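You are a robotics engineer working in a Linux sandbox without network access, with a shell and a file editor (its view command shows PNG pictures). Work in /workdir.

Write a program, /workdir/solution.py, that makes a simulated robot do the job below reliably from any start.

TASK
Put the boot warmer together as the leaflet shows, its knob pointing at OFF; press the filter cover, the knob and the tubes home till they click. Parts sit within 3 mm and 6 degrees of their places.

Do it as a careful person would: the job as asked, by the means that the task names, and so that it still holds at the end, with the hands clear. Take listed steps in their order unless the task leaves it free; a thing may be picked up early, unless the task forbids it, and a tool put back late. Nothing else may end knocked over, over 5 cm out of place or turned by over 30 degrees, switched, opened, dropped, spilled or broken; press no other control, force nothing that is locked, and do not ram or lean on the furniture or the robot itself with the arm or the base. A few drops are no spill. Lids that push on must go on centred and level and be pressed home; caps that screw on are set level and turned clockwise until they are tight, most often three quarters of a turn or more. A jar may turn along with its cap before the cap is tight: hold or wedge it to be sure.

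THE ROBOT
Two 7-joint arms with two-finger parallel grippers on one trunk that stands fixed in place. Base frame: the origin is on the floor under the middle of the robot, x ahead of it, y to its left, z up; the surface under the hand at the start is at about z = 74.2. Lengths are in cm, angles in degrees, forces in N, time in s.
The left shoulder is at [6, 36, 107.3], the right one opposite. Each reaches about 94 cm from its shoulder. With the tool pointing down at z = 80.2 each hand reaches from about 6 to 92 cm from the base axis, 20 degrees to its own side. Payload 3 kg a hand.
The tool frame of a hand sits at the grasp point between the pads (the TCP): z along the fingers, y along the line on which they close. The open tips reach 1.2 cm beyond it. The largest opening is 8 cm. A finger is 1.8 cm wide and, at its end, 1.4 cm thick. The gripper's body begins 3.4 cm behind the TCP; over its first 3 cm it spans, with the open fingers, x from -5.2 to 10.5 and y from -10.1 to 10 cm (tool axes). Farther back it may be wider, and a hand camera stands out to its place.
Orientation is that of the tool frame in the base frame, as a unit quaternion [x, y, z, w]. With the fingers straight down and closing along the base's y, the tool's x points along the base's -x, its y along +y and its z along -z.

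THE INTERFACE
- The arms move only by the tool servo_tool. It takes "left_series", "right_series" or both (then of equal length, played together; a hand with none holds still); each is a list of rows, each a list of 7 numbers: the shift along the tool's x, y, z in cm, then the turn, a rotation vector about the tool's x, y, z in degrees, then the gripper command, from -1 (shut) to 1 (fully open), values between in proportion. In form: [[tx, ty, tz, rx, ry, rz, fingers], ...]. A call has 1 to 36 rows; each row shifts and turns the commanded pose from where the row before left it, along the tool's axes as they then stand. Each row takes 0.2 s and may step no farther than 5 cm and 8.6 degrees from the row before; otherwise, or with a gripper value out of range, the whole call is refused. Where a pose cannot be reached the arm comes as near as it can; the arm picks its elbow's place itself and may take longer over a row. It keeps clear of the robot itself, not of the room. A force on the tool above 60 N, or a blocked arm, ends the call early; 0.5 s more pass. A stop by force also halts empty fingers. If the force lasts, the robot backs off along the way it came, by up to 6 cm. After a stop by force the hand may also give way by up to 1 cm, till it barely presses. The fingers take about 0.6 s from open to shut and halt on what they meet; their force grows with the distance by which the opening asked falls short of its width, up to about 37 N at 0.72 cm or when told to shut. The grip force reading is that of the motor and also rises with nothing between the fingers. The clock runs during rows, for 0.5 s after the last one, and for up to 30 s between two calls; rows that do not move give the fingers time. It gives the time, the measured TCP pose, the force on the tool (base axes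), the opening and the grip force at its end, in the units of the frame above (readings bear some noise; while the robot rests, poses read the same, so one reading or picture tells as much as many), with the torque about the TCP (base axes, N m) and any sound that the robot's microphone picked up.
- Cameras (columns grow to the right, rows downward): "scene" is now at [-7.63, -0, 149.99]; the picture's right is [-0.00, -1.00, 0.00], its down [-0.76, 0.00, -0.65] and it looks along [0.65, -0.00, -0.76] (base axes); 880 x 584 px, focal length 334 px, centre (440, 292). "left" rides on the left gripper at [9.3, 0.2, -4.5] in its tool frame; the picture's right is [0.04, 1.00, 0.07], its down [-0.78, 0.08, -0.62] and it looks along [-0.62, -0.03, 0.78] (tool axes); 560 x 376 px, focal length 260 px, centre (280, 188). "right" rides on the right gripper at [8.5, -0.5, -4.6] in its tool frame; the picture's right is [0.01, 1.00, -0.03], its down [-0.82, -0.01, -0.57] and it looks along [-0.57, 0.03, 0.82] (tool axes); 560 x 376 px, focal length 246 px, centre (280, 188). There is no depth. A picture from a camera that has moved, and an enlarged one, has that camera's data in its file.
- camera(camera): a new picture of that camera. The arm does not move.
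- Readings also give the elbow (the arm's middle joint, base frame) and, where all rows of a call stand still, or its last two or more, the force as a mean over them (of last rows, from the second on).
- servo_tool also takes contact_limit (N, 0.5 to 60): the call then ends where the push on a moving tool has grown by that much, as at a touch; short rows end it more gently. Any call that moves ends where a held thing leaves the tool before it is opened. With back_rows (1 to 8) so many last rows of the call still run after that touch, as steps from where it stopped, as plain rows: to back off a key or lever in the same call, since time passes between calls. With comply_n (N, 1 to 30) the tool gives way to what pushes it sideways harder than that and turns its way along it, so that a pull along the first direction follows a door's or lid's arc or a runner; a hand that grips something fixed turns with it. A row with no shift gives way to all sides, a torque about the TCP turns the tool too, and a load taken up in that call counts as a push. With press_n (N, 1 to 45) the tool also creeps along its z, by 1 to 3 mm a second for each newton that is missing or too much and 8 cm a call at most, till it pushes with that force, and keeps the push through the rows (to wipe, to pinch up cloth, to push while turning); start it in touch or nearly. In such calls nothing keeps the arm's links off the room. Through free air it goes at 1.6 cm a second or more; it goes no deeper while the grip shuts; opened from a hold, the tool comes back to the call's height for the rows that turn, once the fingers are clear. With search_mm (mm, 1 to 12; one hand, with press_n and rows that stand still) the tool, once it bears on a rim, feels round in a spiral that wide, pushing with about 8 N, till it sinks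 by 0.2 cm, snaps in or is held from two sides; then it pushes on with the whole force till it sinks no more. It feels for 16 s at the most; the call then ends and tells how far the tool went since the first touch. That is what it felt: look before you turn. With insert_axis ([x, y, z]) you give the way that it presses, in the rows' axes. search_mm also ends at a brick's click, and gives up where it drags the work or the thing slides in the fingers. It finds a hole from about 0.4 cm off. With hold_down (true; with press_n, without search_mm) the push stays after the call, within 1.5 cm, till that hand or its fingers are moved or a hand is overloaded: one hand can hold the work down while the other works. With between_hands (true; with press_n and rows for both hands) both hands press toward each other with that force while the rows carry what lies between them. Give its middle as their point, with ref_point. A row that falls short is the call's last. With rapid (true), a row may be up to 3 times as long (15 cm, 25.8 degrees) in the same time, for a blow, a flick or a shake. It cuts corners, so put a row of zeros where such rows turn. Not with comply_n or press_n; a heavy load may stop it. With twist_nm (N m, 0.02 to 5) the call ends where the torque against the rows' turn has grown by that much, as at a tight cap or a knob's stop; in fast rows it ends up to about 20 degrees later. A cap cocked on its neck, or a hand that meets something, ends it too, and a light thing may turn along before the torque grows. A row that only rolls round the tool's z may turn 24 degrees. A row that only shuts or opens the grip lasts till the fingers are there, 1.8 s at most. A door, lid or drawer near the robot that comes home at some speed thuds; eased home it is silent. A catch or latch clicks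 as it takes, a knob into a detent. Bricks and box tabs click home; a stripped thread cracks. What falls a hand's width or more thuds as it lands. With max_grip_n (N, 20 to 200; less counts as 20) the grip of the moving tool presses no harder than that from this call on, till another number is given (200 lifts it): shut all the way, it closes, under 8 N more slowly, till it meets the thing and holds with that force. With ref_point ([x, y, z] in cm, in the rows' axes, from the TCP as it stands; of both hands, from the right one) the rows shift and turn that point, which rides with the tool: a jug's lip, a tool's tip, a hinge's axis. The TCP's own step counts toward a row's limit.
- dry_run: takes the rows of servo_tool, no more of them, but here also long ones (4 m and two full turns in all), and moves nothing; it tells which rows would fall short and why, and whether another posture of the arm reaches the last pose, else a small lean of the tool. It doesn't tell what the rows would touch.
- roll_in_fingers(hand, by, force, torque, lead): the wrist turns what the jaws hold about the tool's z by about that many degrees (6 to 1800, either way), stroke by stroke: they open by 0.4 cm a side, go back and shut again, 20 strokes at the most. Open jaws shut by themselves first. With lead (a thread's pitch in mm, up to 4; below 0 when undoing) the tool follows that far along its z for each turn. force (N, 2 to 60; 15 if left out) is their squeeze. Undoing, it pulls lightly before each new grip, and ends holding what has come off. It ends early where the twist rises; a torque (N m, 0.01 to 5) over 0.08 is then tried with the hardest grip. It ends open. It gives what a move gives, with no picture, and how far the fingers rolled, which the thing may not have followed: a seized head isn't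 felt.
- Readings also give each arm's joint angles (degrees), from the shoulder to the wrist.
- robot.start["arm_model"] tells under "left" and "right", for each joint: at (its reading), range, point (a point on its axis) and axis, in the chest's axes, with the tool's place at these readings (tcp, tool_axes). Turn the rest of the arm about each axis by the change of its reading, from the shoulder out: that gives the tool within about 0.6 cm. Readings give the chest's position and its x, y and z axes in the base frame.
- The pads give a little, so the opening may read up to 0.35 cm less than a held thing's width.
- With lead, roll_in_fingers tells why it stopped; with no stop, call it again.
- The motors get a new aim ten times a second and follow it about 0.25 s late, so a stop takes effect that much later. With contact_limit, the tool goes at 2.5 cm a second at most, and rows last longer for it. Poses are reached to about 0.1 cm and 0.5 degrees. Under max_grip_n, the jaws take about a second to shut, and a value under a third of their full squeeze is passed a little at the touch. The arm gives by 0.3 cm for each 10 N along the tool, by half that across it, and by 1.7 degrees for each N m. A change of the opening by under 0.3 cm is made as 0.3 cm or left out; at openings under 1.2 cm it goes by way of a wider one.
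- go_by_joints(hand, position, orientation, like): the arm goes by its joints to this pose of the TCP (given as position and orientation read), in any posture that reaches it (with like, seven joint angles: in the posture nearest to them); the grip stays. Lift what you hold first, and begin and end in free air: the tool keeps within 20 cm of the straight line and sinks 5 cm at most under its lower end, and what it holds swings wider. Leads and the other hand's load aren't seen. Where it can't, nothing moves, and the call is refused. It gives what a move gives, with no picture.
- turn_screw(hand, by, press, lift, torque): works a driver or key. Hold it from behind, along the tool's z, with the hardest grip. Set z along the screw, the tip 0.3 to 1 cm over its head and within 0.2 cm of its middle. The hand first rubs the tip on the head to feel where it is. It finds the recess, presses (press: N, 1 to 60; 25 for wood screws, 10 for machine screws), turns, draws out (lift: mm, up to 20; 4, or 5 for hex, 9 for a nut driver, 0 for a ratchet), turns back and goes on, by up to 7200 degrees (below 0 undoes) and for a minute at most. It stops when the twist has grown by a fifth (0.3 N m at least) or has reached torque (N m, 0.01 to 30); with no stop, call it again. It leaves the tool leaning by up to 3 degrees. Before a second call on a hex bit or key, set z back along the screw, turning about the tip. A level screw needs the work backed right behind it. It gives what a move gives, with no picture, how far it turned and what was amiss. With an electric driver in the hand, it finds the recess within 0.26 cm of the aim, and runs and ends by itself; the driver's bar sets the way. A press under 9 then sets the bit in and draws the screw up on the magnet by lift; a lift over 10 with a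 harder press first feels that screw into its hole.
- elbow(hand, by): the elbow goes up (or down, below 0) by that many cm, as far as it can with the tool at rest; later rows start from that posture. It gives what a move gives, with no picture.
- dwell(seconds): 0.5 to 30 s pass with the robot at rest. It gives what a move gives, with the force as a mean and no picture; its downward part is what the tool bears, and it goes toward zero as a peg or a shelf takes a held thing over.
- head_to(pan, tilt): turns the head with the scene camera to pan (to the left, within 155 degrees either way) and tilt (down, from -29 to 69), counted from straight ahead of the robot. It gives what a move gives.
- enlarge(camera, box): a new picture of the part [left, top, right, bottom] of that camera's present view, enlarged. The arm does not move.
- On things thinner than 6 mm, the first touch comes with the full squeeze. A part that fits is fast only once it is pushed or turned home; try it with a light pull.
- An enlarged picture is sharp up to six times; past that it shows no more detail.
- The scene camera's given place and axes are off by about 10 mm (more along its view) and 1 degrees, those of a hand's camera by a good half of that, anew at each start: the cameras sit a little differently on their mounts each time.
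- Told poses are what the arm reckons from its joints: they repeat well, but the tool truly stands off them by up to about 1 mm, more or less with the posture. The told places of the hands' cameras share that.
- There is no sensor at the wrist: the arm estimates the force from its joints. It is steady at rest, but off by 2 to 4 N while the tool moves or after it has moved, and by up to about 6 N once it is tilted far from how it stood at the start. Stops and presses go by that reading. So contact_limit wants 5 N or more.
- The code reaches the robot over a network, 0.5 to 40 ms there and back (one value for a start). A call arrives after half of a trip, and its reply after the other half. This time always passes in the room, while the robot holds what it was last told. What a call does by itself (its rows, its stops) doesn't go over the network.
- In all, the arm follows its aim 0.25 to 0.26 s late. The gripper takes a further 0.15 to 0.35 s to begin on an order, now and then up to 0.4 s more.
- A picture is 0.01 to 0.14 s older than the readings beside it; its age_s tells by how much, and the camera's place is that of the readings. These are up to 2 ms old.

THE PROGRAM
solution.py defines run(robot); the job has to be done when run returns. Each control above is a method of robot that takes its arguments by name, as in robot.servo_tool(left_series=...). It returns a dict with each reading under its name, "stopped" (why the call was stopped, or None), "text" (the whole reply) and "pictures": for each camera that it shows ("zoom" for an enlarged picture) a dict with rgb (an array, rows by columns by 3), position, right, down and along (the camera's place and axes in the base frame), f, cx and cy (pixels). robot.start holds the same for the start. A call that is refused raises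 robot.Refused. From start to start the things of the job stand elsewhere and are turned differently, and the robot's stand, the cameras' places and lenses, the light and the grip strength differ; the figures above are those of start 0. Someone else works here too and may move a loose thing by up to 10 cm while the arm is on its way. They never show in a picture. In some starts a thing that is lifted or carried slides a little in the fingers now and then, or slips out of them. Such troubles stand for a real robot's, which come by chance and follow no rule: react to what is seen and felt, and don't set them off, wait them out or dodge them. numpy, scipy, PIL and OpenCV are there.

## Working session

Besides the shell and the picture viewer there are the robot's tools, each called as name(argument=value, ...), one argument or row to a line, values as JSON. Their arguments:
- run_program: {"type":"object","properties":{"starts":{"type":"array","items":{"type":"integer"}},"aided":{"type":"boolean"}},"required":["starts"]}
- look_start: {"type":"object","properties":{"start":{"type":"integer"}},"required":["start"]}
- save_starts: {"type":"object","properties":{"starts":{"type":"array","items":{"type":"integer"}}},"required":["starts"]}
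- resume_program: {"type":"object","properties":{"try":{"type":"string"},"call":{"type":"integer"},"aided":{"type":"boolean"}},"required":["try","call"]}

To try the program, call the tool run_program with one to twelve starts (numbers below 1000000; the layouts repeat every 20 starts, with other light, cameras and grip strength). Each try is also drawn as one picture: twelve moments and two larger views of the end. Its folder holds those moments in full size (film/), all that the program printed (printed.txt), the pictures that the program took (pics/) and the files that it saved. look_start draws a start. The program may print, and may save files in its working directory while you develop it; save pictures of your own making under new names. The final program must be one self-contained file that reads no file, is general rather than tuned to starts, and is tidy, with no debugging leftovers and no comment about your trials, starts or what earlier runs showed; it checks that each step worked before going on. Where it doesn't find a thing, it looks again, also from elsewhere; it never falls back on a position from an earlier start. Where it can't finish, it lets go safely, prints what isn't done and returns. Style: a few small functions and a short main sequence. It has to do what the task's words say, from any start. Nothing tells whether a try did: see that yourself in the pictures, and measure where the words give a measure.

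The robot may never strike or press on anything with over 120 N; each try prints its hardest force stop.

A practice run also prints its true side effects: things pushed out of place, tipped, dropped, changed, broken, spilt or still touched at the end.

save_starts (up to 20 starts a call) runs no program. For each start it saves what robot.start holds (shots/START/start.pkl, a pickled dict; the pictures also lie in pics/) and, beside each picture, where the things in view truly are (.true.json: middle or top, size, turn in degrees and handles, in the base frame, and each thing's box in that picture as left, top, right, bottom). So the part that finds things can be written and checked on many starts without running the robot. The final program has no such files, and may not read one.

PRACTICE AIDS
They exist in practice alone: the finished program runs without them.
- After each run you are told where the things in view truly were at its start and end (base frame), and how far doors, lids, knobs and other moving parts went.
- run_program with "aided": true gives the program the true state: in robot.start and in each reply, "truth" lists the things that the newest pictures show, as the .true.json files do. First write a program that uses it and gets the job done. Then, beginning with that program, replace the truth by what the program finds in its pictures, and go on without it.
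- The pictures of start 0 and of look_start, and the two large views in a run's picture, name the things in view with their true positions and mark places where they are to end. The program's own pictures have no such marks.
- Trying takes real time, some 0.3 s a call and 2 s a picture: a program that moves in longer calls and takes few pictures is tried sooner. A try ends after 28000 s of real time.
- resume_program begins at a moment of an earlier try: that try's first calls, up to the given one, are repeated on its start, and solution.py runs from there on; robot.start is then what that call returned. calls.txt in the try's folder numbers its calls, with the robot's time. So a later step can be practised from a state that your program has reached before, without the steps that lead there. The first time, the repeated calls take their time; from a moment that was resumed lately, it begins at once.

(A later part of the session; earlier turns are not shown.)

```bash
cd /workdir && cat src/k_act.py src/l_way.py src/m_main.py
```

```text
# ---------------------------------------------------------------- handling parts

SLID, SWUNG, ARCHED = (0.2, 0.2, 0.1, 0.1, 0.2, 0.2), (0.5, 0.2, 0.5, 0.5, 3, 0.5), (0.03, 0.15, 0.5, 5, 0.5, 2)
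IN_PLACE = (0.5, 0.5, 0.03, 0.1, 0.1, 2)


def seen_closely(bench, part, view):
    """The support for the part at or near its place in a close view, and its pose."""
    kind, before = part.kind, part.pose
    spread = ON_TABLE if bench.is_on_table(part) else ADRIFT
    others = likeliest(kind, guesses(kind, RESTS[kind.name] + ODD_RESTS[kind.name], view, part.foot, 4), 4)
    found = [settled(kind, pose, view, spread) for pose in [before] + others]
    score, pose = best_of((score - 0.1 * (abs(tilt_of(pose) - tilt_of(before)) > 45), pose) for score, pose in found)
    if (leaning := askew(kind, pose, view))[0] > max(score + 0.12, ENOUGH[kind.name]):
        score, pose = leaning
    return found[0] if found[0][0] > score - 0.03 else (score, nearest_alike(kind, pose, before))


def look_closely(bench, arm, part):
    """Measure the part from right above it, and tell the shift from where it was thought to be.
    A view that leaves out one of its ends does not tell how far along its axis it lies."""
    kind, before = part.kind, part.pose
    view = bench.unhidden(kind.clearest(arm.camera.look(part.body.grown(2.5).corners)), before, part)
    score, pose = seen_closely(bench, part, view)
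    cut_off, abreast = share_shown(kind, pose, view) < 0.9, pose @ shift(z=(inverse(pose) @ before)[2, 3])
    if cut_off and support(kind, abreast, view) > score - 0.25:
        pose = abreast
    if score > LIKELY and distance(before, pose) < 2 and norm(turn_between(before, pose)) < 10:
        part.pose = pose
        return pose @ inverse(before)
    bench.refuted.append(copy.copy(part))
    if score <= LIKELY:
        part.stale = True
    elif cut_off:
        bench.parts.remove(part)
        look_down(bench, Thing(kind, pose).foot)
    else:
        part.pose = pose
    raise Trouble(f"the {kind.name} does not lie as it was seen")


def squared(kind, hold):
    """The hold once the shutting fingers have centred the part and squared it to their pads."""
    across = hold[1, :3]
    face = unit(across * [1, 1, 0]) if kind.round and abs(across[2]) < 0.7 else across.round()
    return shift(y=-hold[1, 3]) @ hold @ turn(*np.degrees(np.cross(face, across)))


def clasp(arm, part, width):
    arm.grip(0, max_grip_n=200 if part.kind.name in CLICKING else 20)
    if abs(arm.width - width) > 0.8:
        raise Trouble(f"the fingers missed the {part.kind.name}")
    arm.load, arm.hold = part, squared(part.kind, inverse(arm.pose) @ part.pose)


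def squeeze_lightly(arm, width):
    """Shut the fingers to just under this width; tell whether what is between them gave."""
    squeeze = 0.16
    for _ in range(4):
        arm.grip(width + 0.25, max_grip_n=200)
        arm.grip(width - squeeze, rows=6)
        give = width - arm.width
        if 0.11 < give < 0.27 or give < squeeze - 0.14:
            break
        squeeze += 0.04 * (give < squeeze)
    return give > 0.06


def pinch(arm, felt, width):
    """Lift the felt a little in a pinch so light that it only arches, and see that it hangs level.
    On its back it does not give until it is lifted, and then it sags, so it is taken lower down."""
    arches = squeeze_lightly(arm, width)
    if not arches:
        arm.grip(width + 0.5)
        arm.feel(shift(*(1 - felt.kind.size[2]) * felt.face_up[:3, 2]) @ arm.pose, step=0.15)
        squeeze_lightly(arm, width)
    start = arm.pose
    hold = inverse(start) @ felt.face_up @ shift(z=0.4 if arches else -0.55)
    arm.load, arm.hold = felt, squared(felt.kind, hold)
    arm.follow([raised(start, 1.3)], step=0.4)
    try:
        measure_hold(arm, arm.camera.look(felt.body.grown(2).corners))
    except Trouble:
        arm.follow([start], step=0.4)
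        raise


def pick(bench, plan):
    arm, part = plan.pick.arm, plan.part
    go_to(bench, plan.pick, HOVER, opening=plan.width + SLACK)
    tool = look_closely(bench, arm, part) @ plan.pick.tool
    try:
        arm.move(raised(tool, HOVER - 1))
        if arm.feel(tool, step=0.5, force=8) and not arm.is_at(tool, 0.3):
            raise Trouble(f"the hand met something over the {part.kind.name}")
        (pinch if part.buckles else clasp)(arm, part, plan.width)
        bench.parts.remove(part)
    except Trouble:
        arm.load, part.stale = None, True
        bench.refuted += [part] * (arm.width < 1)
        arm.grip(max(plan.width + SLACK, arm.width + RELEASE))
        raise
    finally:
        arm.move(raised(tool, HOVER))


def firm_hold(kind, hold, view):
    """How a part sits in the shut fingers, in which it may have slid, swung or rolled: the support and the hold."""
    slips = [shift(x, 0, z) for x in (-0.8, 0, 0.8) for z in (-0.6, 0, 0.8)]
    slips += [turn(y=angle) for angle in (-20, -10, 10, 20)]
    kept = refined(kind, hold, view, SLID)
    others = [refined(kind, slip @ hold, view, SWUNG) for slip in slips]
    found = [(edge_support(kind, other, view) - 0.1 - 0.05 * distance(other, hold), other) for other in others]
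    score, hold = best_of([(edge_support(kind, kept, view), kept)] + found)
    rolled, marked = aimed(kind, hold, view) if kind.name == "knob" else (hold, False)
    return score, rolled if marked and norm(turn_between(hold, rolled)) > 3.5 else hold


def light_hold(felt, hold, view):
    """The same for the pinched felt, by its flat end. How far it has ridden up is left out, unless that is too far."""
    end, up = felt.end(hold[0, 0]), hold[:3, 2] * -np.sign(hold[2, 2])
    others = [refined(end, shift(*rise * up) @ hold, view, ARCHED, (0.4, 0.3, 0.2, 0.1))
              for rise in np.arange(-1.6, 1.7, 0.4)]
    score, seen = best_of((edge_support(end, other, view) - 0.05 * distance(other, shift(*up / 2) @ hold), other)
                          for other in others)
    rise = (place_of(seen) - place_of(hold)) @ up
    level = -0.6 < rise < 1.2 and norm(turn_between(hold, seen)) < 8
    pale = view.sample(view.project(apply(seen, felt.inner_points)), view.coloured((-2, 2), COLOURS["felt"][1])).mean()
    return score * level * (pale > 0.75), shift(*-rise * up) @ seen


def measure_hold(arm, view):
    measure = light_hold if arm.load.buckles else firm_hold
    score, hold = measure(arm.load.kind, arm.hold, view.at(inverse(arm.pose) @ view.pose))
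    if score < LIKELY:
        raise Trouble(f"the {arm.load.kind.name} does not sit well in the fingers")
    arm.hold = hold


def seat_in_view(bench, seat, view):
    """The seat's pose as a hand's view shows it, or None."""
    carrier, found = bench.carrier(seat), []
    if share_shown(carrier.kind, carrier.pose, view) < 0.2:
        return None
    for rough in (np.eye(4), followed([carrier], view, 1.5)):
        if carrier is bench.base:
            found.append(bench.base_motion(view, rough, IN_PLACE))
        else:
            pose = refined(carrier.kind, rough @ carrier.pose, view, IN_PLACE)
            found.append((edge_support(carrier.kind, pose, view), pose @ inverse(carrier.pose)))
    score, motion = best_of(found)
    return motion @ bench.seat_pose(seat) if score > SURE else None


def nearest_alike(kind, goal, pose):
    """Of the poses in which the part sits as in the goal, the one that is turned least from this pose."""
    return min(goal @ kind.symmetries(), key=lambda alike: norm(turn_between(pose, alike)))


def aim(bench, arm, seat, trusting):
    """Bring the held part over the seat and measure both in one picture. The tool's pose for letting go,
    or None if the seat does not show and its known place is not to be trusted."""
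    kind, target = arm.load.kind, seat_target(bench, seat)
    rim = ball(place_of(bench.on_base(seat.spot, seat.rim)), 4)
    carry(bench, arm, target)
    for _ in range(3):
        held = Thing(kind, arm.pose @ arm.hold)
        view = arm.camera.look(np.vstack([held.body.grown(1).corners, rim]))
        measure_hold(arm, view)
        held.pose = arm.pose @ arm.hold
        goal = seat_in_view(bench, seat, view.past([held.corners]))
        if goal is None:
            goal = seat_in_view(bench, seat, arm.camera.look(bench.carrier(seat).corners).past([held.corners]))
        if goal is None and not trusting:
            return None
        goal = raised(bench.seat_pose(seat) if goal is None else goal, bench.slide(seat))
        tool = nearest_alike(kind, goal, held.pose) @ inverse(arm.hold)
        if arm.is_at(raised(tool, target.hover), 0.7):
            break
        arm.move(raised(tool, target.hover))
    return tool


def lower_into(bench, arm, seat, tool):
    """Feel the part down into its seat, searching round if it comes to stand on the rim.
    The knob cannot be turned once it has clicked, so it is not pressed before its pointer is checked."""
    depth = bench.depth(seat)
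    arm.move(raised(tool, depth + 1.3))
    touched = arm.feel(raised(tool, -0.1), step=0.25)
    if touched and arm.pose[2, 3] - tool[2, 3] > depth - 0.35 and seat.name != "felt":
        arm.press(10, search_mm=4)
        if arm.pose[2, 3] - tool[2, 3] > depth - 0.2:
            raise Trouble(f"the {seat.name} does not go in")
    if seat.name in ("cover", "tube"):
        arm.press(20, comply_n=7)


def press_home(bench, part):
    """Press on the part's top with the fingertips, harder and harder, till it clicks."""
    clicks, opening, obstacles = bench.link.clicks, CLICKING[part.kind.name], bench.obstacles(part)
    top = raised(part.pose, part.kind.middle[2] + FINGERTIPS)
    tools = [top @ pointing_down(yaw, pitch) for yaw in range(0, 360, 15) for pitch in (-20, 0, 20)]
    station = cheapest(option for arm in bench.arms for option in stations(arm, obstacles, tools, opening))
    part.presses += 1
    if not station:
        raise Trouble(f"no hand gets onto the {part.kind.name} to press it")
    arm = station.arm
    go_to(bench, station, 3.5, opening)
    if arm.feel(raised(station.tool, -0.5)):
        for force in (30, 45):
            if bench.link.clicks == clicks:
                arm.press(force, comply_n=7)
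        if bench.link.clicks == clicks:
            arm.move(raised(station.tool, 1.5))
            arm.feel(raised(station.tool, -2.5), step=0.12, force=50)
    part.clicked = bench.link.clicks > clicks
    arm.move(raised(station.tool, HOVER))


def check(bench, part):
    """Look whether a part that was let go sits in its seat, and press it home if it has yet to click."""
    name, (score, pose) = part.kind.name, sighted(bench, part.seat)
    skew = norm(turn_between(part.pose, pose)[:3 if len(part.kind.symmetries()) < 5 else 2])
    sits = score > LIKELY and skew < 5 and distance(pose, part.pose) < (0.6 if name in ("felt", "cover") else 0.95)
    if not sits and not part.clicked:
        part.seat, part.pose, part.stale = None, pose, score < LIKELY
        raise Trouble(f"the {name} does not sit right")
    if name in CLICKING and not part.clicked and part.presses < 3:
        press_home(bench, part)
        return
    part.checked = True
    if not sits:
        bench.doubts.append(f"the {name} clicked, but does not look as if it sat right")
    elif name in CLICKING and not part.clicked:
        bench.doubts.append(f"the {name} sits in its place, but was not heard to click")


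def carry(bench, arm, target):
    """Bring the held part over the target."""
    station = placings(arm, [arm.hold], arm.width, target)[0]
    if not station:
        raise Trouble(f"the {arm.load.kind.name} cannot be brought to its place as it is held")
    go_to(bench, station, target.hover)
    return station


def fit(bench, arm, seat):
    """Put the held part into this seat. If the hand's camera does not show the seat, look round for the base first."""
    kind, clicks = arm.load.kind, bench.link.clicks
    tool = aim(bench, arm, seat, trusting=False)
    if tool is None:
        look_round(bench)
        tool = aim(bench, arm, seat, trusting=True)
    hover = seat_target(bench, seat).hover
    if not attempt(lower_into, bench, arm, seat, tool) and arm.load:
        arm.move(raised(tool, hover))
        raise Trouble(f"the {seat.name} has to be taken anew")
    part = Thing(kind, bench.seat_pose(seat), seat)
    part.clicked = bench.link.clicks > clicks
    bench.parts.append(part)
    if arm.load:
        arm.let_go()
    arm.move(raised(arm.pose, hover))


def set_down(bench, arm, target):
    part, tool = arm.load, carry(bench, arm, target).tool
    underside = apply(tool @ arm.hold, part.kind.corners)[:, 2].min()
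    arm.feel(raised(tool, bench.centre[2] - underside - 0.3), step=0.4)
    part.pose = arm.pose @ arm.hold
    part.pose = part.kind.resting(part.pose, np.r_[place_of(part.pose)[:2], bench.centre[2]])
    arm.let_go()
    bench.parts.append(part)
    arm.move(raised(tool, target.hover))


def push(bench, plan):
    arm = plan.start.arm
    go_to(bench, plan.start, HOVER, plan.opening)
    start = look_closely(bench, arm, plan.part) @ plan.start.tool
    blocked = arm.feel(start, step=0.5, force=8) or arm.feel(shift(*plan.way) @ start, force=10)
    arm.move(raised(arm.pose, HOVER))
    plan.part.stale = True
    if blocked:
        raise Trouble(f"the hand met something as it pushed the {plan.part.kind.name}")


# ---------------------------------------------------------------- making way

NEAR, PATIENCE = 25, 4
Push = namedtuple("Push", "cost part opening start way")


def fitting(bench, parts, seats):
    """The best transfer of one of these parts to one of these seats, or None."""
    targets = [seat_target(bench, seat) for seat in seats]
    return cheapest(plan for part in parts if (plan := transfer(bench, part, targets)))


def fits_in_its_turn(bench, part):
    """Whether the part can be brought to its seat with room to spare, once the parts before it are fitted."""
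    seats = [seat for seat in bench.open_seats() if seat.name == part.kind.name]
    for seat in seats:
        later = bench.supposing(filled=set(SEATS[:SEATS.index(seats[-1]) + 1]) - {seat})
        wary = later.supposing()
        wary.clutter = bench.clutter + [body.grown(1.2) for body in bench.leaflets + [t.body for t in later.fitted]]
        if not any(picks(wary, part)) or not (part.kind.name == "nozzle" or fitting(later, [part], [seat])):
            return False
    return True


def free_spots(bench, part, count=8):
    """The most open places of the table."""
    spots = np.array([spot for spot in square(bench.centre, WORK_RADIUS, 2) if bench.has_footing(spot, 2.5)])
    room = least_gaps(bench.clutter + bench.bodies(part), spots + UP) - 0.05 * norm(spots - bench.centre)
    for _ in range(count):
        if room.max() > 2:
            yield spots[room.argmax()]
            room[norm(spots - spots[room.argmax()]) < 8] = 0


def resting_places(bench, part):
    """The part as it could be set down elsewhere. One that is overturned is leant so that it tips onto the next face."""
    kind = part.kind
    tipping = [(turn(*axis * (100 if part.upright else 38)), 360) for axis in np.eye(3)[:2 - kind.round]]
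    rests = tipping if part.overturned else RESTS[kind.name]
    for spot, (rest, period) in itertools.product(free_spots(bench, part), rests):
        for yaw in range(0, 360 if kind.name == "knob" else max(period, 1), 45):
            moved = Thing(kind, kind.resting(turn(z=yaw) @ rest, spot))
            if least_gaps(bench.clutter + bench.bodies(part), moved.corners).min() > 1.5:
                yield moved


def removal(bench, part, wanted):
    """A transfer of the part to a spot from which it can be fitted, out of the wanted part's way, or None."""
    for moved in resting_places(bench, part) if any(picks(bench, part)) else []:
        out_of_the_way = part is wanted or distance(moved.pose, wanted.pose) > NEAR
        plan = out_of_the_way and transfer(bench, part, [table_target(bench.supposing(part), moved)])
        if plan and (part.overturned or fits_in_its_turn(bench.supposing(part, moved), moved)):
            return plan
    return None


def pushes(bench, part, slant=0):
    """The ways to push a part along or across its length, or at this slant to that, with the fingertips."""
    heading, others = heading_of(part) + slant, bench.clutter + bench.bodies(part)
    along, across, _ = axes = turn(z=heading)[:3, :3].T
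    half_length, half_width, half_height = (part.kind.half_extent(axis @ part.pose[:3, :3]) for axis in axes)
    opening, corners = float(np.clip(half_length - 1.5, 1.3, OPEN)), part.corners[::5]
    room = min(0.3, least_gaps(others, corners).min() - 0.1)
    sides = (along, half_length + opening / 2 + 2.8, [0]), (across, half_width + 1.4, [-opening / 2, 0, opening / 2])
    for sign, (axis, reach, offsets) in itertools.product((1, -1), sides):
        behind = place_of(part.pose) - sign * axis * reach
        tools = [shift(*behind + offset * along + level * UP) @ pointing_down(heading + yaw, pitch)
                 for offset, level, yaw, pitch
                 in itertools.product(offsets, (0.8, half_height + 0.2), (90, 270), range(-24, 25, 6))]
        starts = [workable(stations(arm, bench.obstacles(), tools, opening)) for arm in bench.arms]
        for way in sign * axis * np.array([[3], [4.5], [7], [11], [16], [21]]):
            swept = corners + subdivided([0 * way, way], step=2)[1:, None]
            if least_gaps(others, swept).min() < room or not bench.has_footing(place_of(part.pose) + way, 0.3):
                break
            starts = [workable(stations(found[0].arm, bench.obstacles(part), [start.tool for start in found], opening,
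                                        (way, way + HOVER * UP))) for found in starts if found]
            if start := cheapest(itertools.chain(*starts)):
                yield Push(start.cost + norm(way) / 3, part, opening, start, way)


def after_push(bench, plan):
    """The bench and the part as they would be after this push."""
    moved = Thing(plan.part.kind, shift(*plan.way - 0.6 * unit(plan.way)) @ plan.part.pose)
    return bench.supposing(plan.part, moved), moved


def freeing_push(bench, part):
    """The first of one or two pushes after which the part can be taken, or None."""
    firsts = workable(pushes(bench, part)) if np.ptp(part.corners[:, 2]) < 5 else []
    singles = ((plan, after_push(bench, plan)) for plan in firsts)
    pairs = ((plan, after_push(state[0], then)) for plan in firsts for state in [after_push(bench, plan)]
             for then in pushes(*state) if abs(unit(then.way) @ unit(plan.way)) < 0.5)
    if any(picks(bench, part)):
        return next((plan for plan, state in singles if fits_in_its_turn(*state)), None)
    return next((plan for plan, state in itertools.chain(singles, pairs) if any(picks(*state))), None)


def jostle(bench, part):
    """A push into the open, so that the part comes to lie otherwise: flat, if it stands on edge. Or None."""
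    def merit(plan):
        room = least_gaps(bench.clutter + bench.bodies(part), part.corners[::5] + plan.way).min()
        return min(room, 5) + 20 * abs(unit(plan.way) @ part.pose[:3, 2])

    plans = [plan for slant in (0, 30, 60) for plan in pushes(bench, part, slant)] if part.kind.flat else []
    return cheapest(plan._replace(cost=plan.cost - merit(plan)) for plan in plans)


def remedies(bench, wanted):
    """Plans, or None for each that cannot be made, that bring this part nearer to being taken: the best first."""
    near = sorted((part for part in bench.loose() if 0 < distance(part.pose, wanted.pose) < NEAR),
                  key=lambda part: distance(part.pose, wanted.pose))
    if bench.setbacks >= PATIENCE or (wanted.kind.name == "felt" and not wanted.upright):
        yield jostle(bench, wanted)
    yield removal(bench, wanted, wanted)
    yield from (removal(bench, part, wanted) for part in near if any(picks(bench.supposing(part), wanted)))
    yield freeing_push(bench, wanted)
    yield from (removal(bench, part, wanted) for part in near)


def make_way(bench, parts):
    """Move one thing so that one of these parts can be brought to its seat, or else have another look at them."""
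    plan = next((plan for part in parts for plan in remedies(bench, part) if plan), None)
    if isinstance(plan, Push):
        push(bench, plan)
    elif plan:
        pick(bench, plan)
        set_down(bench, plan.pick.arm, plan.target)
    else:
        bench.parts = [part for part in bench.parts if part not in parts]
        look_from_above(bench, *{part.kind.name for part in parts})
        raise Trouble(f"no way was found to take the {parts[0].kind.name}")


# ---------------------------------------------------------------- the job

ROUNDS = 20


def next_move(bench, foresee):
    """Check the part that was fitted last, or fit the next one of the leaflet, or do one thing that this needs first."""
    if unchecked := [part for part in bench.fitted if not part.checked]:
        return check(bench, unchecked[0])
    seats = bench.next_seats()
    name = seats[0].name
    look_from_above(bench, *bench.kinds)
    if not bench.loose(name):
        bench.refuted.clear()
        raise Trouble(f"no {name} is to be seen")
    if foresee and name == "tube" and len(seats) == 2:
        if shut_in := [part for part in bench.loose() if not fits_in_its_turn(bench, part)]:
            return make_way(bench, shut_in)
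    plan = fitting(bench, bench.loose(name), seats)
    if not plan or bench.setbacks == PATIENCE + 1:
        return make_way(bench, bench.loose(name))
    pick(bench, plan)
    return fit(bench, plan.pick.arm, plan.target.seat)


def empty_hands(bench):
    """Set down whatever a hand still holds: where it lay, or else on a free spot of the table."""
    for arm in bench.arms:
        if part := arm.load:
            places = [part] * bench.is_on_table(part) + list(resting_places(bench, part))
            targets = (table_target(bench, place, height) for height in (0, 1, 3) for place in places)
            if target := next((target for target in targets if placings(arm, [arm.hold], arm.width, target)[0]), None):
                set_down(bench, arm, target)


def fit_next(bench):
    """Tell whether one more part could be fitted."""
    before = bench.progress()
    for round_ in range(ROUNDS):
        went_well = attempt(next_move, bench, round_ < ROUNDS // 2)
        bench.setbacks = 0 if went_well else bench.setbacks + 1
        if bench.progress() > before:
            return True
        attempt(empty_hands, bench)
        attempt(look_round, bench)
    return False


def run(robot):
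    bench = Bench(robot)
    if not any(attempt(get_bearings, bench) for _ in range(3)):
        print("Not done: the base could not be located, so nothing was fitted.")
        return
    while bench.progress() < len(SEATS) and fit_next(bench):
        pass
    done = [part.seat for part in bench.fitted if part.checked]
    faults = bench.doubts + [f"a {seat.name} is not fitted" for seat in SEATS if seat not in done]
    print(f"Not done: {'; '.join(faults)}." if faults else "The boot warmer is put together.")
```

```bash
cd /workdir && cat dev/debug.py dev/sum.sh dev/rng.sh dev/ed.py dev/lg.py; ls runs | tail -15; ls runs/042_start102
```

```text
# ================= practice logging (not part of the final program)
import pickle as _pk, time as _time, traceback as _tb
np.set_printoptions(precision=2, suppress=True, linewidth=200)
_N = {'boot warmer base': 'base', 'felt filter': 'felt', 'filter cover': 'cover', 'timer knob': 'knob', 'air tube': 'tube', 'drip cup': 'cup', 'nozzle': 'nozzle'}
_S = dict(n=0, truth=[], pic=None, log=[], bench=None, depth=0, calls=[])
import builtins as _b
def print(*a):
    with open('my.txt', 'a') as f: _b.print(f"[{_S['n']}]", *a, file=f)
    if str(a[0]).startswith(('Not done', 'The boot', 'Trace', 'real')): _b.print(*a)
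_p = print
_call = Link.call
def _logged(self, control, **kw):
    _S['n'] += 1
    r = _call(self, control, **kw)
    if r.get('pictures'):
        _S['pic'] = list(r['pictures'].values())[0]; _S['truth'] = r.get('truth', [])
    hand = kw.get('hand') or ('left' if 'left_series' in kw else 'right')
    opts = {k: v for k, v in kw.items() if k in ('contact_limit', 'press_n', 'search_mm')}
    heard = re.findall('heard:.*', r['text'])
    odd = [l[:110] for l in r['text'].split('\n') if not re.match(r'(time_s|left_|right_|chest|head pan|heard|stops so far|stopped|\w+ joints allow)', l) and control in ('servo_tool', 'go_by_joints') and l.strip()]
    line = f"{control} {hand[0]} {opts} {(r.get('stopped') or '').split(';')[0][-60:]} {heard} pos {r.get(hand + '_position')} F {r.get(hand + '_ft_force')} w {r.get(hand + '_grip_width')}"
    _S['calls'].append(f"[{_S['n']}] t={r.get('time_s')} " + (line + ' | '.join(odd) if 'camera' not in kw else control + ' ' + kw['camera']))
    if (r.get('stopped') and 'as was asked' not in r['stopped']) or heard or control == 'go_by_joints' or 'search_mm' in opts: _p('!', line)
    return r
Link.call = _logged
def _true(name, pose):
    c = [t for t in _S['truth'] if _N.get(t['name']) == name and 'centre' in t]
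    return min(c, key=lambda t: norm(np.array(t['centre']) - place_of(pose))) if c else None
def _err(name, pose):
    t = _true(name, pose)
    if not t: return ''
    per = {'felt': 180, 'cover': 180, 'knob': 360, 'base': 360}.get(name)
    return f"err {place_of(pose) - t['centre']} tilt {tilt_of(pose):.1f}/{t['tilt']}" + (f" yaw {wrap(yaw_of(pose) - t['yaw'], per):.1f}" if per else '')
def _snap(tag, camera, things, **more):
    b = _S['bench']
    pic = dict(_S['pic']); pic['rgb'] = cv2.imencode('.png', pic['rgb'])[1]
    _S['log'].append(dict(n=_S['n'], tag=tag, pic=pic, cam=camera.name, cor=camera.correction, tone=camera.table_tone, truth=_S['truth'], things=things, scale=b.base.kind.scale,
                          base=b.base.pose, parts=[(p.kind.name, p.pose, p.seat and SEATS.index(p.seat)) for p in b.parts], leaflets=[tuple(x) for x in b.leaflets], clutter=[tuple(x) for x in b.clutter],
                          tool=camera.arm and camera.arm.pose, width=camera.arm and camera.arm.width, **more))
def _wrap(name, before=None, after=None):
    f = globals()[name]
    def g(*a, **k):
        memo = before(*a, **k) if before else None
        _S['scores'] = []; r = None
        try:
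            r = f(*a, **k); return r
        finally:
            if after:
                try: after(r, memo, *a, **k)
                except Exception: _tb.print_exc()
    globals()[name] = g
_settled = settled
def settled(*a, **k):
    r = _settled(*a, **k); _S.setdefault('scores', []).append(r[0]); return r
_sc = lambda: f"s{max(_S['scores'], default=0):.2f}"
def _a(r, m, b, pose, views, h=None): _S['bench'] = b; _p('calibrate', h, f'scale {b.base.kind.scale:.3f}', place_of(b.base.pose), _err('base', b.base.pose), [(round(sum(t['size'][:2]) / 32, 3), t['foot_top_z']) for t in _S['truth'] if _N.get(t['name']) == 'base'], f'table {b.centre[2]:.2f}')
_wrap('calibrate', after=_a)
def _a(r, m, b):
    _S['pic'], _S['truth'] = _S['wide']
    bad = [f"{p.kind.name} {_err(p.kind.name, p.pose)}" for p in b.parts + [b.base] if (t := _true(p.kind.name, p.pose)) and norm(place_of(p.pose) - t['centre']) > (.45 if p.seat or p is b.base else .7)]
    miss = [n for n in b.kinds if b.missing(n)]
    if bad or miss or not b.fitted: _p('look_round missing', miss, 'bad', bad, 'clutter', len(b.clutter))
    _snap('round', b.scene, [(p.kind.name, p.pose) for p in b.parts + [b.base]])
_wrap('track_base', lambda b, view: _S.update(wide=(_S['pic'], _S['truth'])))
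_wrap('look_round', after=_a)
def _a(r, m, b, view, c, rad, *more):
    if rad < WORK_RADIUS:
        _p('above', [n for n in b.kinds if b.missing(n)]); _snap('above', min(b.arms, key=lambda a: distance(a.pose, view.pose)).camera, [(p.kind.name, p.pose) for p in b.parts], centre=c, radius=rad)
_wrap('add_parts', after=_a)
_wrap('pick', lambda b, plan: _p('PICK', plan.part.kind.name, plan.pick.arm.hand, f'cost {plan.cost:.1f} lean {180 - tilt_of(plan.pick.tool):.0f}', place_of(plan.part.pose), 'to seat' if plan.target.seat else 'AWAY'))
_wrap('push', lambda b, plan: _p('PUSH', plan.part.kind.name, plan.way))
def _a(r, m, b, arm, part): _p(' close', _sc(), 'moved', place_of(part.pose) - place_of(m), _err(part.kind.name, part.pose)); _snap('close', arm.camera, [(part.kind.name, part.pose)], before=m)
_wrap('look_closely', lambda b, arm, part: part.pose, _a)
def _a(r, m, arm, view):
    _p(' hold', _sc(), f'w {arm.width}', 'slid', place_of(arm.hold) - place_of(m), m[:3, :3] @ turn_between(m, arm.hold), _err(arm.load.kind.name, arm.pose @ arm.hold)); _snap('hold', arm.camera, [(arm.load.kind.name, arm.pose @ arm.hold)], before=m)
_wrap('measure_hold', lambda arm, view: arm.hold, _a)
def _a(r, m, b, seat, view):
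    _p(' seat', _sc(), r is not None and (place_of(r) - place_of(b.seat_pose(seat)), turn_between(b.seat_pose(seat), r)))
_wrap('seat_in_view', after=_a)
_wrap('lower_into', after=lambda r, m, b, arm, seat, tool: _p(' lowered', place_of(arm.pose) - place_of(tool)))
def _a(r, m, b, seat, cam):
    _p(' sighted', seat.name, cam.name, f's{r[0]:.2f} shown {r[2]:.2f}', 'off', place_of(r[1]) - place_of(b.seat_pose(seat)), turn_between(b.seat_pose(seat), r[1]).round(1), _err(seat.name, r[1])); _snap('inspect', cam, [(seat.name, r[1])], seat=SEATS.index(seat))
_wrap('seen_in_seat', after=_a)
_wrap('check', after=lambda r, m, b, part: _p(' inspect', part.checked))
_wrap('press_home', after=lambda r, m, b, part: _p(' pressed', part.clicked))
for _name in ('firm_hold', 'light_hold'): _wrap(_name, after=lambda r, *a: _S['scores'].append(r[0]))
def _a(r, m, arm, obstacles):
    d = arm.joints - arm.kinematics.solve([arm.parking])[0][0]
    if not m: _S['calls'].append(f'parked {arm.hand} {d.round()}')
_wrap('park', lambda arm, obstacles: arm.is_at(arm.parking, 1), _a)
def _verdict():
    _S['bench'].link.call('camera', camera='scene')
    T = [t for t in _S['truth'] if t['name'] in _N]
    base = [t for t in T if _N[t['name']] == 'base']
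    if not base: return
    base = base[0]; sc = sum(base['size'][:2]) / 32; out = []
    for seat in SEATS:
        goal = shift(*base['centre'][:2], base['foot_top_z'][0]) @ turn(z=base['yaw']) @ shift(*np.r_[seat.spot, seat.floor] * sc + Kind(seat.name, sc).middle)
        t = _true(seat.name, goal)
        if not t: out.append(seat.name + ' unseen'); continue
        d = norm(place_of(goal) - t['centre']); per = {'felt': 180, 'cover': 180, 'knob': 360}.get(seat.name, 1e-3)
        a = max(abs(wrap(t['tilt'], 180)), abs(wrap(t['yaw'] - base['yaw'], per)))
        if d > 0.25 or a > 2.5: out.append(f'{seat.name} {d:.2f} {a:.0f}')
    _p('VERDICT', out, 'clicks', _S['bench'].link.clicks)
_run = run
def run(robot):
    t0 = _time.time()
    try: _run(robot)
    except Exception: print(_tb.format_exc())
    finally:
        try: _verdict()
        except Exception: print(_tb.format_exc())
        _pk.dump(_S['log'], open('log.pkl', 'wb')); open('mycalls.txt', 'w').write('\n'.join(_S['calls'])); print(f'real {_time.time() - t0:.0f} s, cpu {_time.process_time():.0f}')
#!/bin/bash
# short digest of runs
for d in /workdir/runs/$1*; do echo "== $(basename $d)"; python3 - $d <<'PY'
import re,sys
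out=[]
for l in open(sys.argv[1]+'/my.txt'):
    l=l.rstrip(); m=re.match(r'\[(\d+)\] +(.*)',l)
    if not m: out.append('\n'+l); continue
    n,t=m.groups()
    if t.startswith('PICK'): w=t.split(); out.append(f"{n}:{w[1][:3]}{w[2][0].upper()}{w[6]}"+('>away' if 'AWAY' in t else ''))
    elif t.startswith('LANDED'): out.append(f'\n {n} {t}')
    elif 'slipped' in t or 'go_by_joints' in t or ('thud' in t and 'left the' not in t): pass
    elif 'search_mm' in t and 'snap' not in t: out.append('srch')
    elif t.startswith('PUSH'): out.append(f"{n}:{t}")
    elif t.startswith('Setback'): out.append(f"!{n} {t[9:70]}")
    elif t.startswith('inspect'): out.append('ok' if 'True' in t else '')
    elif t.startswith('look_round') and 'missing [] bad []' not in t:
        s=re.sub(r" tilt.*?'|'| clutter.*|missing \[\] | bad \[\]","",t[11:])[:90]
        key=re.sub(r'[-\d. ]','',s)
        if key!=globals().get('last'): out.append(f"<{n} {s}>")
        last=key
    elif t.startswith('! ') and 'snap' not in t: out.append(f"({n} {t[2:].split(' pos')[0]})")
    elif t.startswith(('Not done','The boot','real','Trace','VERDICT')): out.append(f"{n} "+t[:120])
print(' '.join(out))
PY
done
#!/bin/bash
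# rng.sh RUN from to [file]
awk -F'[][]' -v a=$2 -v b=$3 '$2>=a && $2<=b' /workdir/runs/$1/${4:-my.txt} | cut -c1-${W:-200}
import re,glob,textwrap
def sub(old,new):
    hits=[p for p in glob.glob('/workdir/src/*.py') if old in open(p).read()]
    assert len(hits)==1 and open(hits[0]).read().count(old)==1,(hits,old[:60])
    s=open(hits[0]).read(); open(hits[0],'w').write(s.replace(old,new))
def redef(new,name=None):
    """replace a top-level function/class, or a method if the text is indented"""
    new=new.strip('\n'); ind=re.match(' *',new).group() if new else ''
    name=name or re.search(r'(?:def|class) (\w+)',new).group(1)
    pat=r'^%s(?:def|class) %s\b.*?(?=^\n%s|\Z)'%(ind,name,'(?:    [@d]|\n)' if ind else '\n')
    hits=[(p,m) for p in glob.glob('/workdir/src/*.py') for m in re.finditer(pat,open(p).read(),re.S|re.M)]
    assert len(hits)==1,(name,len(hits))
    p,m=hits[0]; s=open(p).read()
    open(p,'w').write(s[:m.start()]+new+'\n'+s[m.end():] if new else s[:m.start()]+s[m.end()+2:])
from sim import *
np.set_printoptions(precision=2,suppress=True,linewidth=200)
def log(run):
    d=glob.glob(f'/workdir/runs/{run}')[0] if 'start' in run else glob.glob(f'/workdir/runs/{run}_*')[0]
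    L=pickle.load(open(d+'/log.pkl','rb'))
    for e in L: e['run']=os.path.basename(d)
    return L
def pic_of(e): return dict(e['pic'],rgb=cv2.imdecode(e['pic']['rgb'],1))
def view_of(e):
    v=View(pic_of(e),e['cor'],e['tone'])
    return v.past(apply(e['tool'],hand_bodies(e['width']))) if e['cam']!='scene' else v
_B={}
def bench_at(e):
    if 'b' not in _B: _B['b']=Bench(Fake(0))
    b=copy.copy(_B['b']); b.set_base(e['base'],e['scale']); b.parts=[Thing(b.kinds[n],p,None if s is None else SEATS[s]) for n,p,s in e['parts']]
    b.leaflets=[Body(*x) for x in e['leaflets']]; b.clutter=[Body(*x) for x in e['clutter']]; return b
def drawn(e,things=None,r=7):
    im=draw(pic_of(e),[(Kind(n,e['scale']),p,view_of(e)) for n,p in (e['things'] if things is None else things)],r=r)
    im=cv2.resize(im,(560,376),interpolation=cv2.INTER_AREA) if e['cam']!='scene' else im
    cv2.putText(im,f"{e['run']} {e['n']} {e['tag']}",(5,18),0,.55,(0,255,0),2); return im
if __name__=='__main__':
    ims=[]
    for a in sys.argv[1:]:
        run,ns=a.split(':'); L=log(run); ims+=[drawn(e) for n in ns.split(',') for e in L if str(e['n'])==n]
    sheet(ims,3 if ims[0].shape[1]<600 else 2,'/tmp/v.png')
041_start85
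041_start87
041_start90
042_start102
042_start103
042_start106
042_start108
042_start109
042_start110
042_start111
042_start112
042_start114
042_start117
042_start118
042_start135
calls.txt
film
film.png
log.pkl
my.txt
mycalls.txt
pics
printed.txt
solution.py
```

```bash
cd /workdir && awk 'length > 120 {print FILENAME": "FNR": "length}' src/*.py; cat runs/042_start114/printed.txt | tail -40; sed -n 195,262p runs/042_start102/calls.txt | cut -c1-220
```

```text
src/e_find.py: 95: 130
src/e_find.py: 170: 130
src/g_robot.py: 60: 125
src/h_bench.py: 90: 121
src/h_bench.py: 100: 124
src/h_bench.py: 177: 131
src/j_survey.py: 95: 122
src/j_survey.py: 98: 126
src/j_survey.py: 162: 134
src/l_way.py: 36: 121
src/m_main.py: 7: 121
The boot warmer is put together.
real 738 s, cpu 113
195 538.0 s servo_tool
196 541.5 s servo_tool
197 542.2 s servo_tool
198 542.2 s enlarge
199 545.0 s enlarge
200 545.4 s enlarge
201 558.1 s servo_tool
202 559.2 s servo_tool
203 560.0 s servo_tool
204 560.0 s enlarge
205 561.5 s servo_tool
206 564.2 s servo_tool
207 566.3 s servo_tool
208 568.0 s servo_tool
209 568.9 s servo_tool
210 572.1 s servo_tool
211 573.0 s servo_tool
212 580.7 s servo_tool
213 581.4 s servo_tool
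214 581.4 s enlarge
215 581.6 s enlarge
216 581.8 s enlarge
217 589.5 s servo_tool
218 589.5 s enlarge
219 596.7 s servo_tool
220 597.4 s servo_tool
221 597.4 s enlarge
222 604.9 s servo_tool
223 604.9 s enlarge
224 611.5 s servo_tool
225 612.2 s servo_tool
226 621.6 s servo_tool
227 622.7 s servo_tool
228 622.7 s enlarge
229 624.5 s servo_tool
230 627.4 s servo_tool
231 629.1 s servo_tool
232 630.6 s servo_tool
233 631.9 s servo_tool
234 632.8 s servo_tool
235 636.0 s servo_tool
236 636.9 s servo_tool
237 644.7 s servo_tool
238 645.4 s servo_tool
239 645.4 s enlarge
240 645.6 s enlarge
241 645.8 s enlarge
242 653.2 s servo_tool
243 653.2 s enlarge
244 660.5 s servo_tool
245 660.5 s enlarge
246 667.7 s servo_tool
247 667.7 s enlarge
248 674.5 s servo_tool
249 683.9 s servo_tool
250 684.6 s servo_tool
251 684.6 s enlarge
252 686.3 s servo_tool
253 689.2 s servo_tool
254 691.1 s servo_tool
255 692.7 s servo_tool
256 693.6 s servo_tool
257 699.0 s servo_tool
258 699.9 s servo_tool
259 707.6 s servo_tool
260 707.7 s enlarge
261 707.8 s enlarge
262 708.0 s enlarge
```

```bash
cd /workdir && W=260 dev/rng.sh 042_start102 198 300; echo; W=260 dev/rng.sh 042_start102 203 211 mycalls.txt; W=260 dev/rng.sh 042_start102 229 235 mycalls.txt; W=260 dev/rng.sh 042_start102 252 257 mycalls.txt
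```

```text
[200]  sighted tube scene s0.82 shown 0.70 off [ 0.   -0.01 -0.17] [-1.1  0.2  3.6] err [-0.05 -0.11 -0.26] tilt 1.1/180
[200]  inspect True
[200] PICK cup right cost 1.7 lean 0 [53.87  3.15 75.31] to seat
[204]  close s0.93 moved [ 0.02 -0.    0.  ] err [-0.   -0.16  0.01] tilt 0.6/0
[208] ! servo_tool r {} stopped in row 5 (right hand): the held thing left the tool [] pos [53.82, 3.19, 82.52] F [-2.0, 0.0, 0.6] w 5.0
[209] Setback: the cup slipped.
[211] Setback: the cup slipped.
[216]  sighted cup scene s0.00 shown 0.42 off [0.   0.   0.53] [-0.4 -1.3 -0.1] err [ 14.1  -14.16   7.76] tilt 1.3/0
[218]  sighted cup left s0.00 shown 0.40 off [ 0.   -1.09 -0.5 ] [-0.3 -0.1  0. ] err [ 14.1  -15.25   6.72] tilt 0.3/0
[221]  sighted cup scene s0.00 shown 0.38 off [0.   0.07 0.6 ] [-0.6 -0.8 -0. ] err [ 9.94 18.87  7.82] tilt 1.0/0
[223]  sighted cup left s0.00 shown 0.50 off [ 0.   -0.51 -0.35] [ 0.3  0.7 -0.1] err [ 9.94 18.28  6.87] tilt 0.7/0
[225] PICK cup right cost 1.7 lean 0 [53.85  3.12 75.28] to seat
[228]  close s0.93 moved [-0.09  0.02  0.  ] err [-0.04 -0.16 -0.02] tilt 0.0/0
[233] ! servo_tool r {} stopped in row 4 (right hand): the held thing left the tool ['heard: thud'] pos [54.07, 3.16, 90.8] F [-2.4, 0.8, 1.2] w 4.64
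[234] Setback: the cup slipped.
[236] Setback: the cup slipped.
[241]  sighted cup scene s0.00 shown 0.42 off [ 0.   -0.    0.36] [ 0.8  0.1 -0.1] err [ 15.91 -13.66   7.59] tilt 0.8/0
[243]  sighted cup left s0.00 shown 0.40 off [ 0.   -0.83 -0.37] [0.7 0.  0. ] err [ 15.91 -14.49   6.86] tilt 0.7/0
[245]  sighted cup scene s0.00 shown 0.38 off [ 0.   -0.12  0.42] [ 0.5 -0.5 -0.1] err [ 9.95 18.68  7.65] tilt 0.7/0
[247]  sighted cup left s0.00 shown 0.55 off [ 0.   -0.53 -0.45] [ 0.6  1.3 -0.3] err [ 9.95 18.27  6.78] tilt 1.4/0
[248] PICK cup right cost 2.1 lean 0 [52.15  2.7  75.28] to seat
[251]  close s0.93 moved [-0.08 -0.06  0.  ] err [ 0.06 -0.16 -0.02] tilt 0.0/0
[255] ! servo_tool r {} stopped in row 4 (right hand): the held thing left the tool [] pos [52.04, 2.66, 80.65] F [-1.1, 2.5, 0.7] w 3.48
[256] Setback: the cup slipped.
[258] Setback: the cup slipped.
[262]  sighted cup scene s0.00 shown 0.42 off [0.   0.07 0.6 ] [ 0.4  1.2 -0.1] err [ 16.41 -13.8    7.82] tilt 1.3/0
[264]  sighted cup left s0.00 shown 0.40 off [ 0.   -0.36 -0.05] [ 0.8  0.5 -0.3] err [ 16.41 -14.24   7.18] tilt 0.9/0
[266]  sighted cup scene s0.00 shown 0.38 off [0.   0.11 0.52] [-0.6  0.2  0.1] err [ 9.94 18.9   7.75] tilt 0.6/0
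[268]  sighted cup left s0.00 shown 0.50 off [ 0.   -0.53 -0.43] [0.7 0.6 0. ] err [ 9.94 18.25  6.8 ] tilt 0.9/0
[269] PICK cup right cost 1.8 lean 0 [51.59  2.89 75.28] to seat
[272]  close s0.93 moved [-0.13 -0.05  0.  ] err [-0.04 -0.16 -0.02] tilt 0.0/0
[278]  hold s0.78 w 5.48 slid [-0.05  0.03  0.08] [-0.   -0.02 -0.  ] err [ 0.03 -0.04 -0.09] tilt 0.3/0
[278]  seat s0.00 (array([ 0.03,  0.1 , -0.  ]), array([-0.01, -0.01,  0.06]))
[280]  lowered [-0.05  0.03 -0.09]
[286]  sighted cup scene s0.90 shown 0.42 off [ 0.   -0.05 -0.05] [0.3 0.1 0.4] err [ 0.01 -0.22 -0.13] tilt 0.3/0
[286]  inspect True
[286] PICK cup right cost 1.8 lean 0 [ 56.1  -41.77  75.28] to seat
[288]  close s0.92 moved [0.04 0.   0.  ] err [-0.06 -0.07 -0.02] tilt 0.0/0
[294]  hold s0.78 w 5.67 slid [-0.08  0.01  0.05] [-0.01  0.02 -0.  ] err [-0.   -0.06 -0.07] tilt 0.2/0
[294]  seat s0.00 (array([ 0.03,  0.05, -0.  ]), array([ 0.01, -0.02,  0.14]))
[296]  lowered [ 0.01 -0.01 -0.14]
[297] ! servo_tool r {}  ['heard: thud'] pos [66.12, -22.96, 91.35] F [0.7, 1.6, 0.0] w 6.37

[203] t=560.0 servo_tool r {}  [] pos [53.81, 3.17, 82.55] F [-0.2, 1.3, 0.4] w 7.34
[204] t=None enlarge right
[205] t=561.5 servo_tool r {}  [] pos [53.91, 3.19, 81.49] F [-0.9, 2.2, 1.9] w 7.34
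[206] t=564.2 servo_tool r {'contact_limit': 8}  [] pos [54.0, 3.13, 75.94] F [-1.1, 2.6, 0.1] w 7.34
[207] t=566.3 servo_tool r {}  [] pos [54.0, 3.14, 75.95] F [-0.9, 2.2, 0.0] w 5.51
[208] t=568.0 servo_tool r {} stopped in row 5 (right hand): the held thing left the tool [] pos [53.82, 3.19, 82.52] F [-2.0, 0.0, 0.6] w 5.0
[209] t=568.9 servo_tool r {}  [] pos [53.82, 3.18, 82.52] F [-2.0, 0.0, 0.9] w 2.48
[210] t=572.1 servo_tool r {}  [] pos [53.95, 3.15, 82.44] F [0.0, 2.4, 0.0] w 0.0
[211] t=573.0 servo_tool r {}  [] pos [53.95, 3.15, 82.45] F [0.2, 2.3, -0.2] w 0.0
[229] t=624.5 servo_tool r {}  [] pos [53.8, 3.02, 81.53] F [-0.6, 0.9, 2.2] w 7.32
[230] t=627.4 servo_tool r {'contact_limit': 8}  [] pos [53.83, 3.15, 75.99] F [-0.9, 2.1, 3.3] w 7.32
[231] t=629.1 servo_tool r {}  [] pos [53.83, 3.15, 75.99] F [-1.0, 2.0, 3.3] w 5.67
[232] t=630.6 servo_tool r {}  [] pos [53.75, 3.07, 82.47] F [-2.2, 1.1, -0.9] w 5.67
[233] t=631.9 servo_tool r {} stopped in row 4 (right hand): the held thing left the tool ['heard: thud'] pos [54.07, 3.16, 90.8] F [-2.4, 0.8, 1.2] w 4.64
[234] t=632.8 servo_tool r {}  [] pos [54.07, 3.15, 90.8] F [-2.4, 0.9, 1.4] w 2.65
[235] t=636.0 servo_tool r {}  [] pos [53.71, 3.21, 82.5] F [-0.9, 2.0, 0.4] w 0.0
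[252] t=686.3 servo_tool r {}  [] pos [52.08, 2.66, 81.56] F [0.1, 1.1, -0.3] w 7.34
[253] t=689.2 servo_tool r {'contact_limit': 8}  [] pos [52.02, 2.63, 76.02] F [0.2, -0.2, 0.4] w 7.34
[254] t=691.1 servo_tool r {}  [] pos [52.01, 2.63, 76.02] F [0.2, -0.2, 0.4] w 5.48
[255] t=692.7 servo_tool r {} stopped in row 4 (right hand): the held thing left the tool [] pos [52.04, 2.66, 80.65] F [-1.1, 2.5, 0.7] w 3.48
[256] t=693.6 servo_tool r {}  [] pos [52.04, 2.64, 80.66] F [-0.9, 2.2, 1.0] w 1.49
[257] t=699.0 servo_tool r {}  [] pos [52.08, 2.58, 82.5] F [0.5, 1.7, 3.2] w 0.0
```

```bash
cd /workdir && W=240 dev/rng.sh 042_start106 55 135; echo; W=240 dev/rng.sh 042_start106 60 72 mycalls.txt; echo;  W=240 dev/rng.sh 042_start114 230 400
```

```text
[55]  sighted felt scene s0.00 shown 1.00 off [0.   0.23 0.29] [0.9 1.5 1.1] err [  2.46 -10.24   5.41] tilt 1.8/0 yaw -20.6
[55] look_round missing [] bad [] clutter 20
[56] look_round missing [] bad [] clutter 14
[56] PICK felt right cost 1.2 lean 0 [52.4   1.41 74.06] to seat
[59]  close s0.91 moved [ 0.02 -0.04  0.  ] err [ 0.02 -0.02  0.06] tilt 0.0/0 yaw -0.5
[65]  hold s0.27 w 3.38 slid [0. 0. 0.] [0. 0. 0.] err [ 0.01 -0.09  0.17] tilt 0.2/1 yaw -0.3
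[68] Setback: the felt does not sit well in the fingers.
[72]  sighted felt scene s0.00 shown 1.00 off [0.   0.21 0.27] [0.4 1.8 1.4] err [  2.36 -10.26   5.4 ] tilt 1.9/0 yaw -20.2
[72] look_round missing [] bad [] clutter 17
[72] PICK felt right cost 1.2 lean 0 [52.44  1.41 74.06] to seat
[75]  close s0.89 moved [ 0.06 -0.06  0.  ] err [ 0.   -0.06  0.06] tilt 0.0/0 yaw -0.7
[81]  hold s0.00 w 3.38 slid [0. 0. 0.] [0. 0. 0.] err [ 0.02 -0.07  0.23] tilt 0.2/2 yaw 0.3
[84] Setback: the felt does not sit well in the fingers.
[87]  sighted felt scene s0.00 shown 1.00 off [0.   0.26 0.27] [-0.1 -0.8 -0.4] err [  2.36 -10.11   5.39] tilt 0.8/0 yaw -21.1
[87] look_round missing [] bad [] clutter 17
[87] PICK felt right cost 1.5 lean 0 [52.45  1.4  74.06] to seat
[90]  close s0.90 moved [-0.01 -0.05  0.  ] err [-0.06  0.04  0.06] tilt 0.0/0 yaw 0.1
[96]  hold s0.00 w 3.38 slid [0. 0. 0.] [0. 0. 0.] err [ 0.06 -0.02  0.16] tilt 0.1/2 yaw -0.3
[99] Setback: the felt does not sit well in the fingers.
[102]  sighted felt scene s0.00 shown 1.00 off [0.   0.23 0.28] [0.2 1.3 1. ] err [  2.36 -10.25   5.4 ] tilt 1.3/0 yaw -19.7
[102] look_round missing [] bad [] clutter 18
[102] PICK felt left cost 2.4 lean 8 [52.42  1.41 74.06] to seat
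[104]  close s0.85 moved [-0.07  0.06  0.  ] err [-0.15  0.07  0.06] tilt 0.0/0 yaw 0.4
[110]  hold s0.58 w 3.41 slid [-0.04 -0.05  0.  ] [-1.45 -0.1  -0.23] err [-0.15  0.17  0.16] tilt 1.4/1 yaw 0.8
[113]  hold s0.74 w 3.41 slid [-0.05  0.03  0.01] [ 0.4  -0.13 -0.16] err [-0.07  0.08  0.17] tilt 0.5/1 yaw 0.5
[113]  seat s0.84 (array([-0.06,  0.01, -0.02]), array([ 0.04, -0.01, -0.09]))
[115]  lowered [ 0.05  0.03 -0.09]
[121]  sighted felt scene s0.76 shown 1.00 off [ 0.   -0.02 -0.05] [-0.   0.4  0.5] err [-0.04  0.11 -0.03] tilt 0.4/0 yaw -0.2
[121]  inspect True
[121] PICK cover right cost 3.4 lean 0 [ 63.09 -42.07  74.29] to seat
[123]  close s0.97 moved [-0.01 -0.05  0.  ] err [-0.02  0.09 -0.01] tilt 0.0/0 yaw 0.4
[129]  hold s0.91 w 6.79 slid [-0.01  0.05  0.04] [-0.04  0.14  0.1 ] err [-0.09  0.14  0.04] tilt 0.4/1 yaw 0.4
[129]  seat s0.72 (array([-0.12,  0.08,  0.04]), array([ 0.02, -0.  ,  0.22]))
[132] ! servo_tool r {'press_n': 20}  ['heard: snap'] pos [54.83, -9.08, 79.91] F [-7.0, -4.2, 20.8] w 6.79
[132]  lowered [ 0.04 -0.04 -0.02]

[60] t=205.3 servo_tool r {}  [] pos [52.25, 1.71, 80.79] F [-1.6, 0.0, -0.2] w 5.17
[61] t=208.2 servo_tool r {'contact_limit': 8}  [] pos [52.29, 1.69, 75.25] F [-1.1, 0.8, -0.8] w 5.17
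[62] t=209.5 servo_tool r {}  [] pos [52.29, 1.7, 75.25] F [-1.2, 0.7, -0.9] w 3.77
[63] t=211.2 servo_tool r {}  [] pos [52.29, 1.7, 75.25] F [-1.3, 0.8, -0.9] w 3.38
[64] t=212.6 servo_tool r {}  [] pos [52.23, 1.71, 76.46] F [-1.4, -0.5, -2.7] w 3.38
[65] t=None enlarge right
[66] t=214.0 servo_tool r {}  [] pos [52.32, 1.69, 75.33] F [-1.7, -0.6, 0.4] w 3.38
[67] t=215.3 servo_tool r {}  [] pos [52.32, 1.69, 75.33] F [-1.6, -0.6, 0.5] w 5.17
[68] t=216.8 servo_tool r {}  [] pos [52.23, 1.64, 81.67] F [-3.1, -0.9, 0.0] w 5.17
[69] t=224.3 servo_tool r {}  [] pos [36.25, -52.05, 114.35] F [0.9, -0.2, -0.8] w 5.17
[70] t=225.0 servo_tool r {}  [] pos [36.03, -52.04, 114.32] F [0.7, -1.6, -0.8] w 5.17
[71] t=None enlarge scene
[72] t=None enlarge scene

[233]  sighted cup scene s0.90 shown 0.45 off [ 0.   -0.03 -0.07] [ 0.4 -0.  -0.8] err [ 0.04 -0.08 -0.07] tilt 0.4/0
[233]  inspect True
[233] PICK nozzle right cost 0.0 lean 0 [49.06 13.96 78.1 ] to seat
[236]  close s0.98 moved [-0.03  0.03  0.  ] err [-0.07 -0.02 -0.  ] tilt 0.0/0
[242]  hold s0.87 w 4.28 slid [ 0.03  0.06 -0.03] [ 0.01  0.04 -0.  ] err [-0.1   0.04  0.03] tilt 0.1/0
[242]  seat s0.00 (array([-0.13,  0.05, -0.01]), array([ 0.01, -0.03, -0.13]))
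[244]  lowered [ 0.04  0.01 -0.02]
[250]  sighted nozzle scene s0.70 shown 1.00 off [ 0.   -0.07  0.07] [ 0.9  0.3 -0.7] err [ 0.04 -0.12  0.2 ] tilt 1.0/0
[250]  inspect True
[250] PICK nozzle left cost 0.1 lean 0 [58.34 26.32 78.1 ] to seat
[252]  close s0.98 moved [-0.04  0.02  0.  ] err [-0.01  0.04  0.  ] tilt 0.2/0
[258]  hold s0.82 w 4.15 slid [ 0.07 -0.03 -0.05] [ 0.    0.03 -0.  ] err [-0.04  0.1   0.07] tilt 0.2/0
[258]  seat s0.00 (array([-0.08,  0.1 , -0.01]), array([0.01, 0.01, 0.01]))
[260]  lowered [0.04 0.04 0.03]
[265]  sighted nozzle scene s0.74 shown 1.00 off [ 0.   -0.09  0.12] [0.5 0.1 0.3] err [-0.04 -0.17  0.25] tilt 0.5/0
[265]  inspect True
[265] The boot warmer is put together.
[266] VERDICT ['nozzle 0.25 0', 'nozzle 0.26 0'] clicks 4
[266] real 738 s, cpu 113
```

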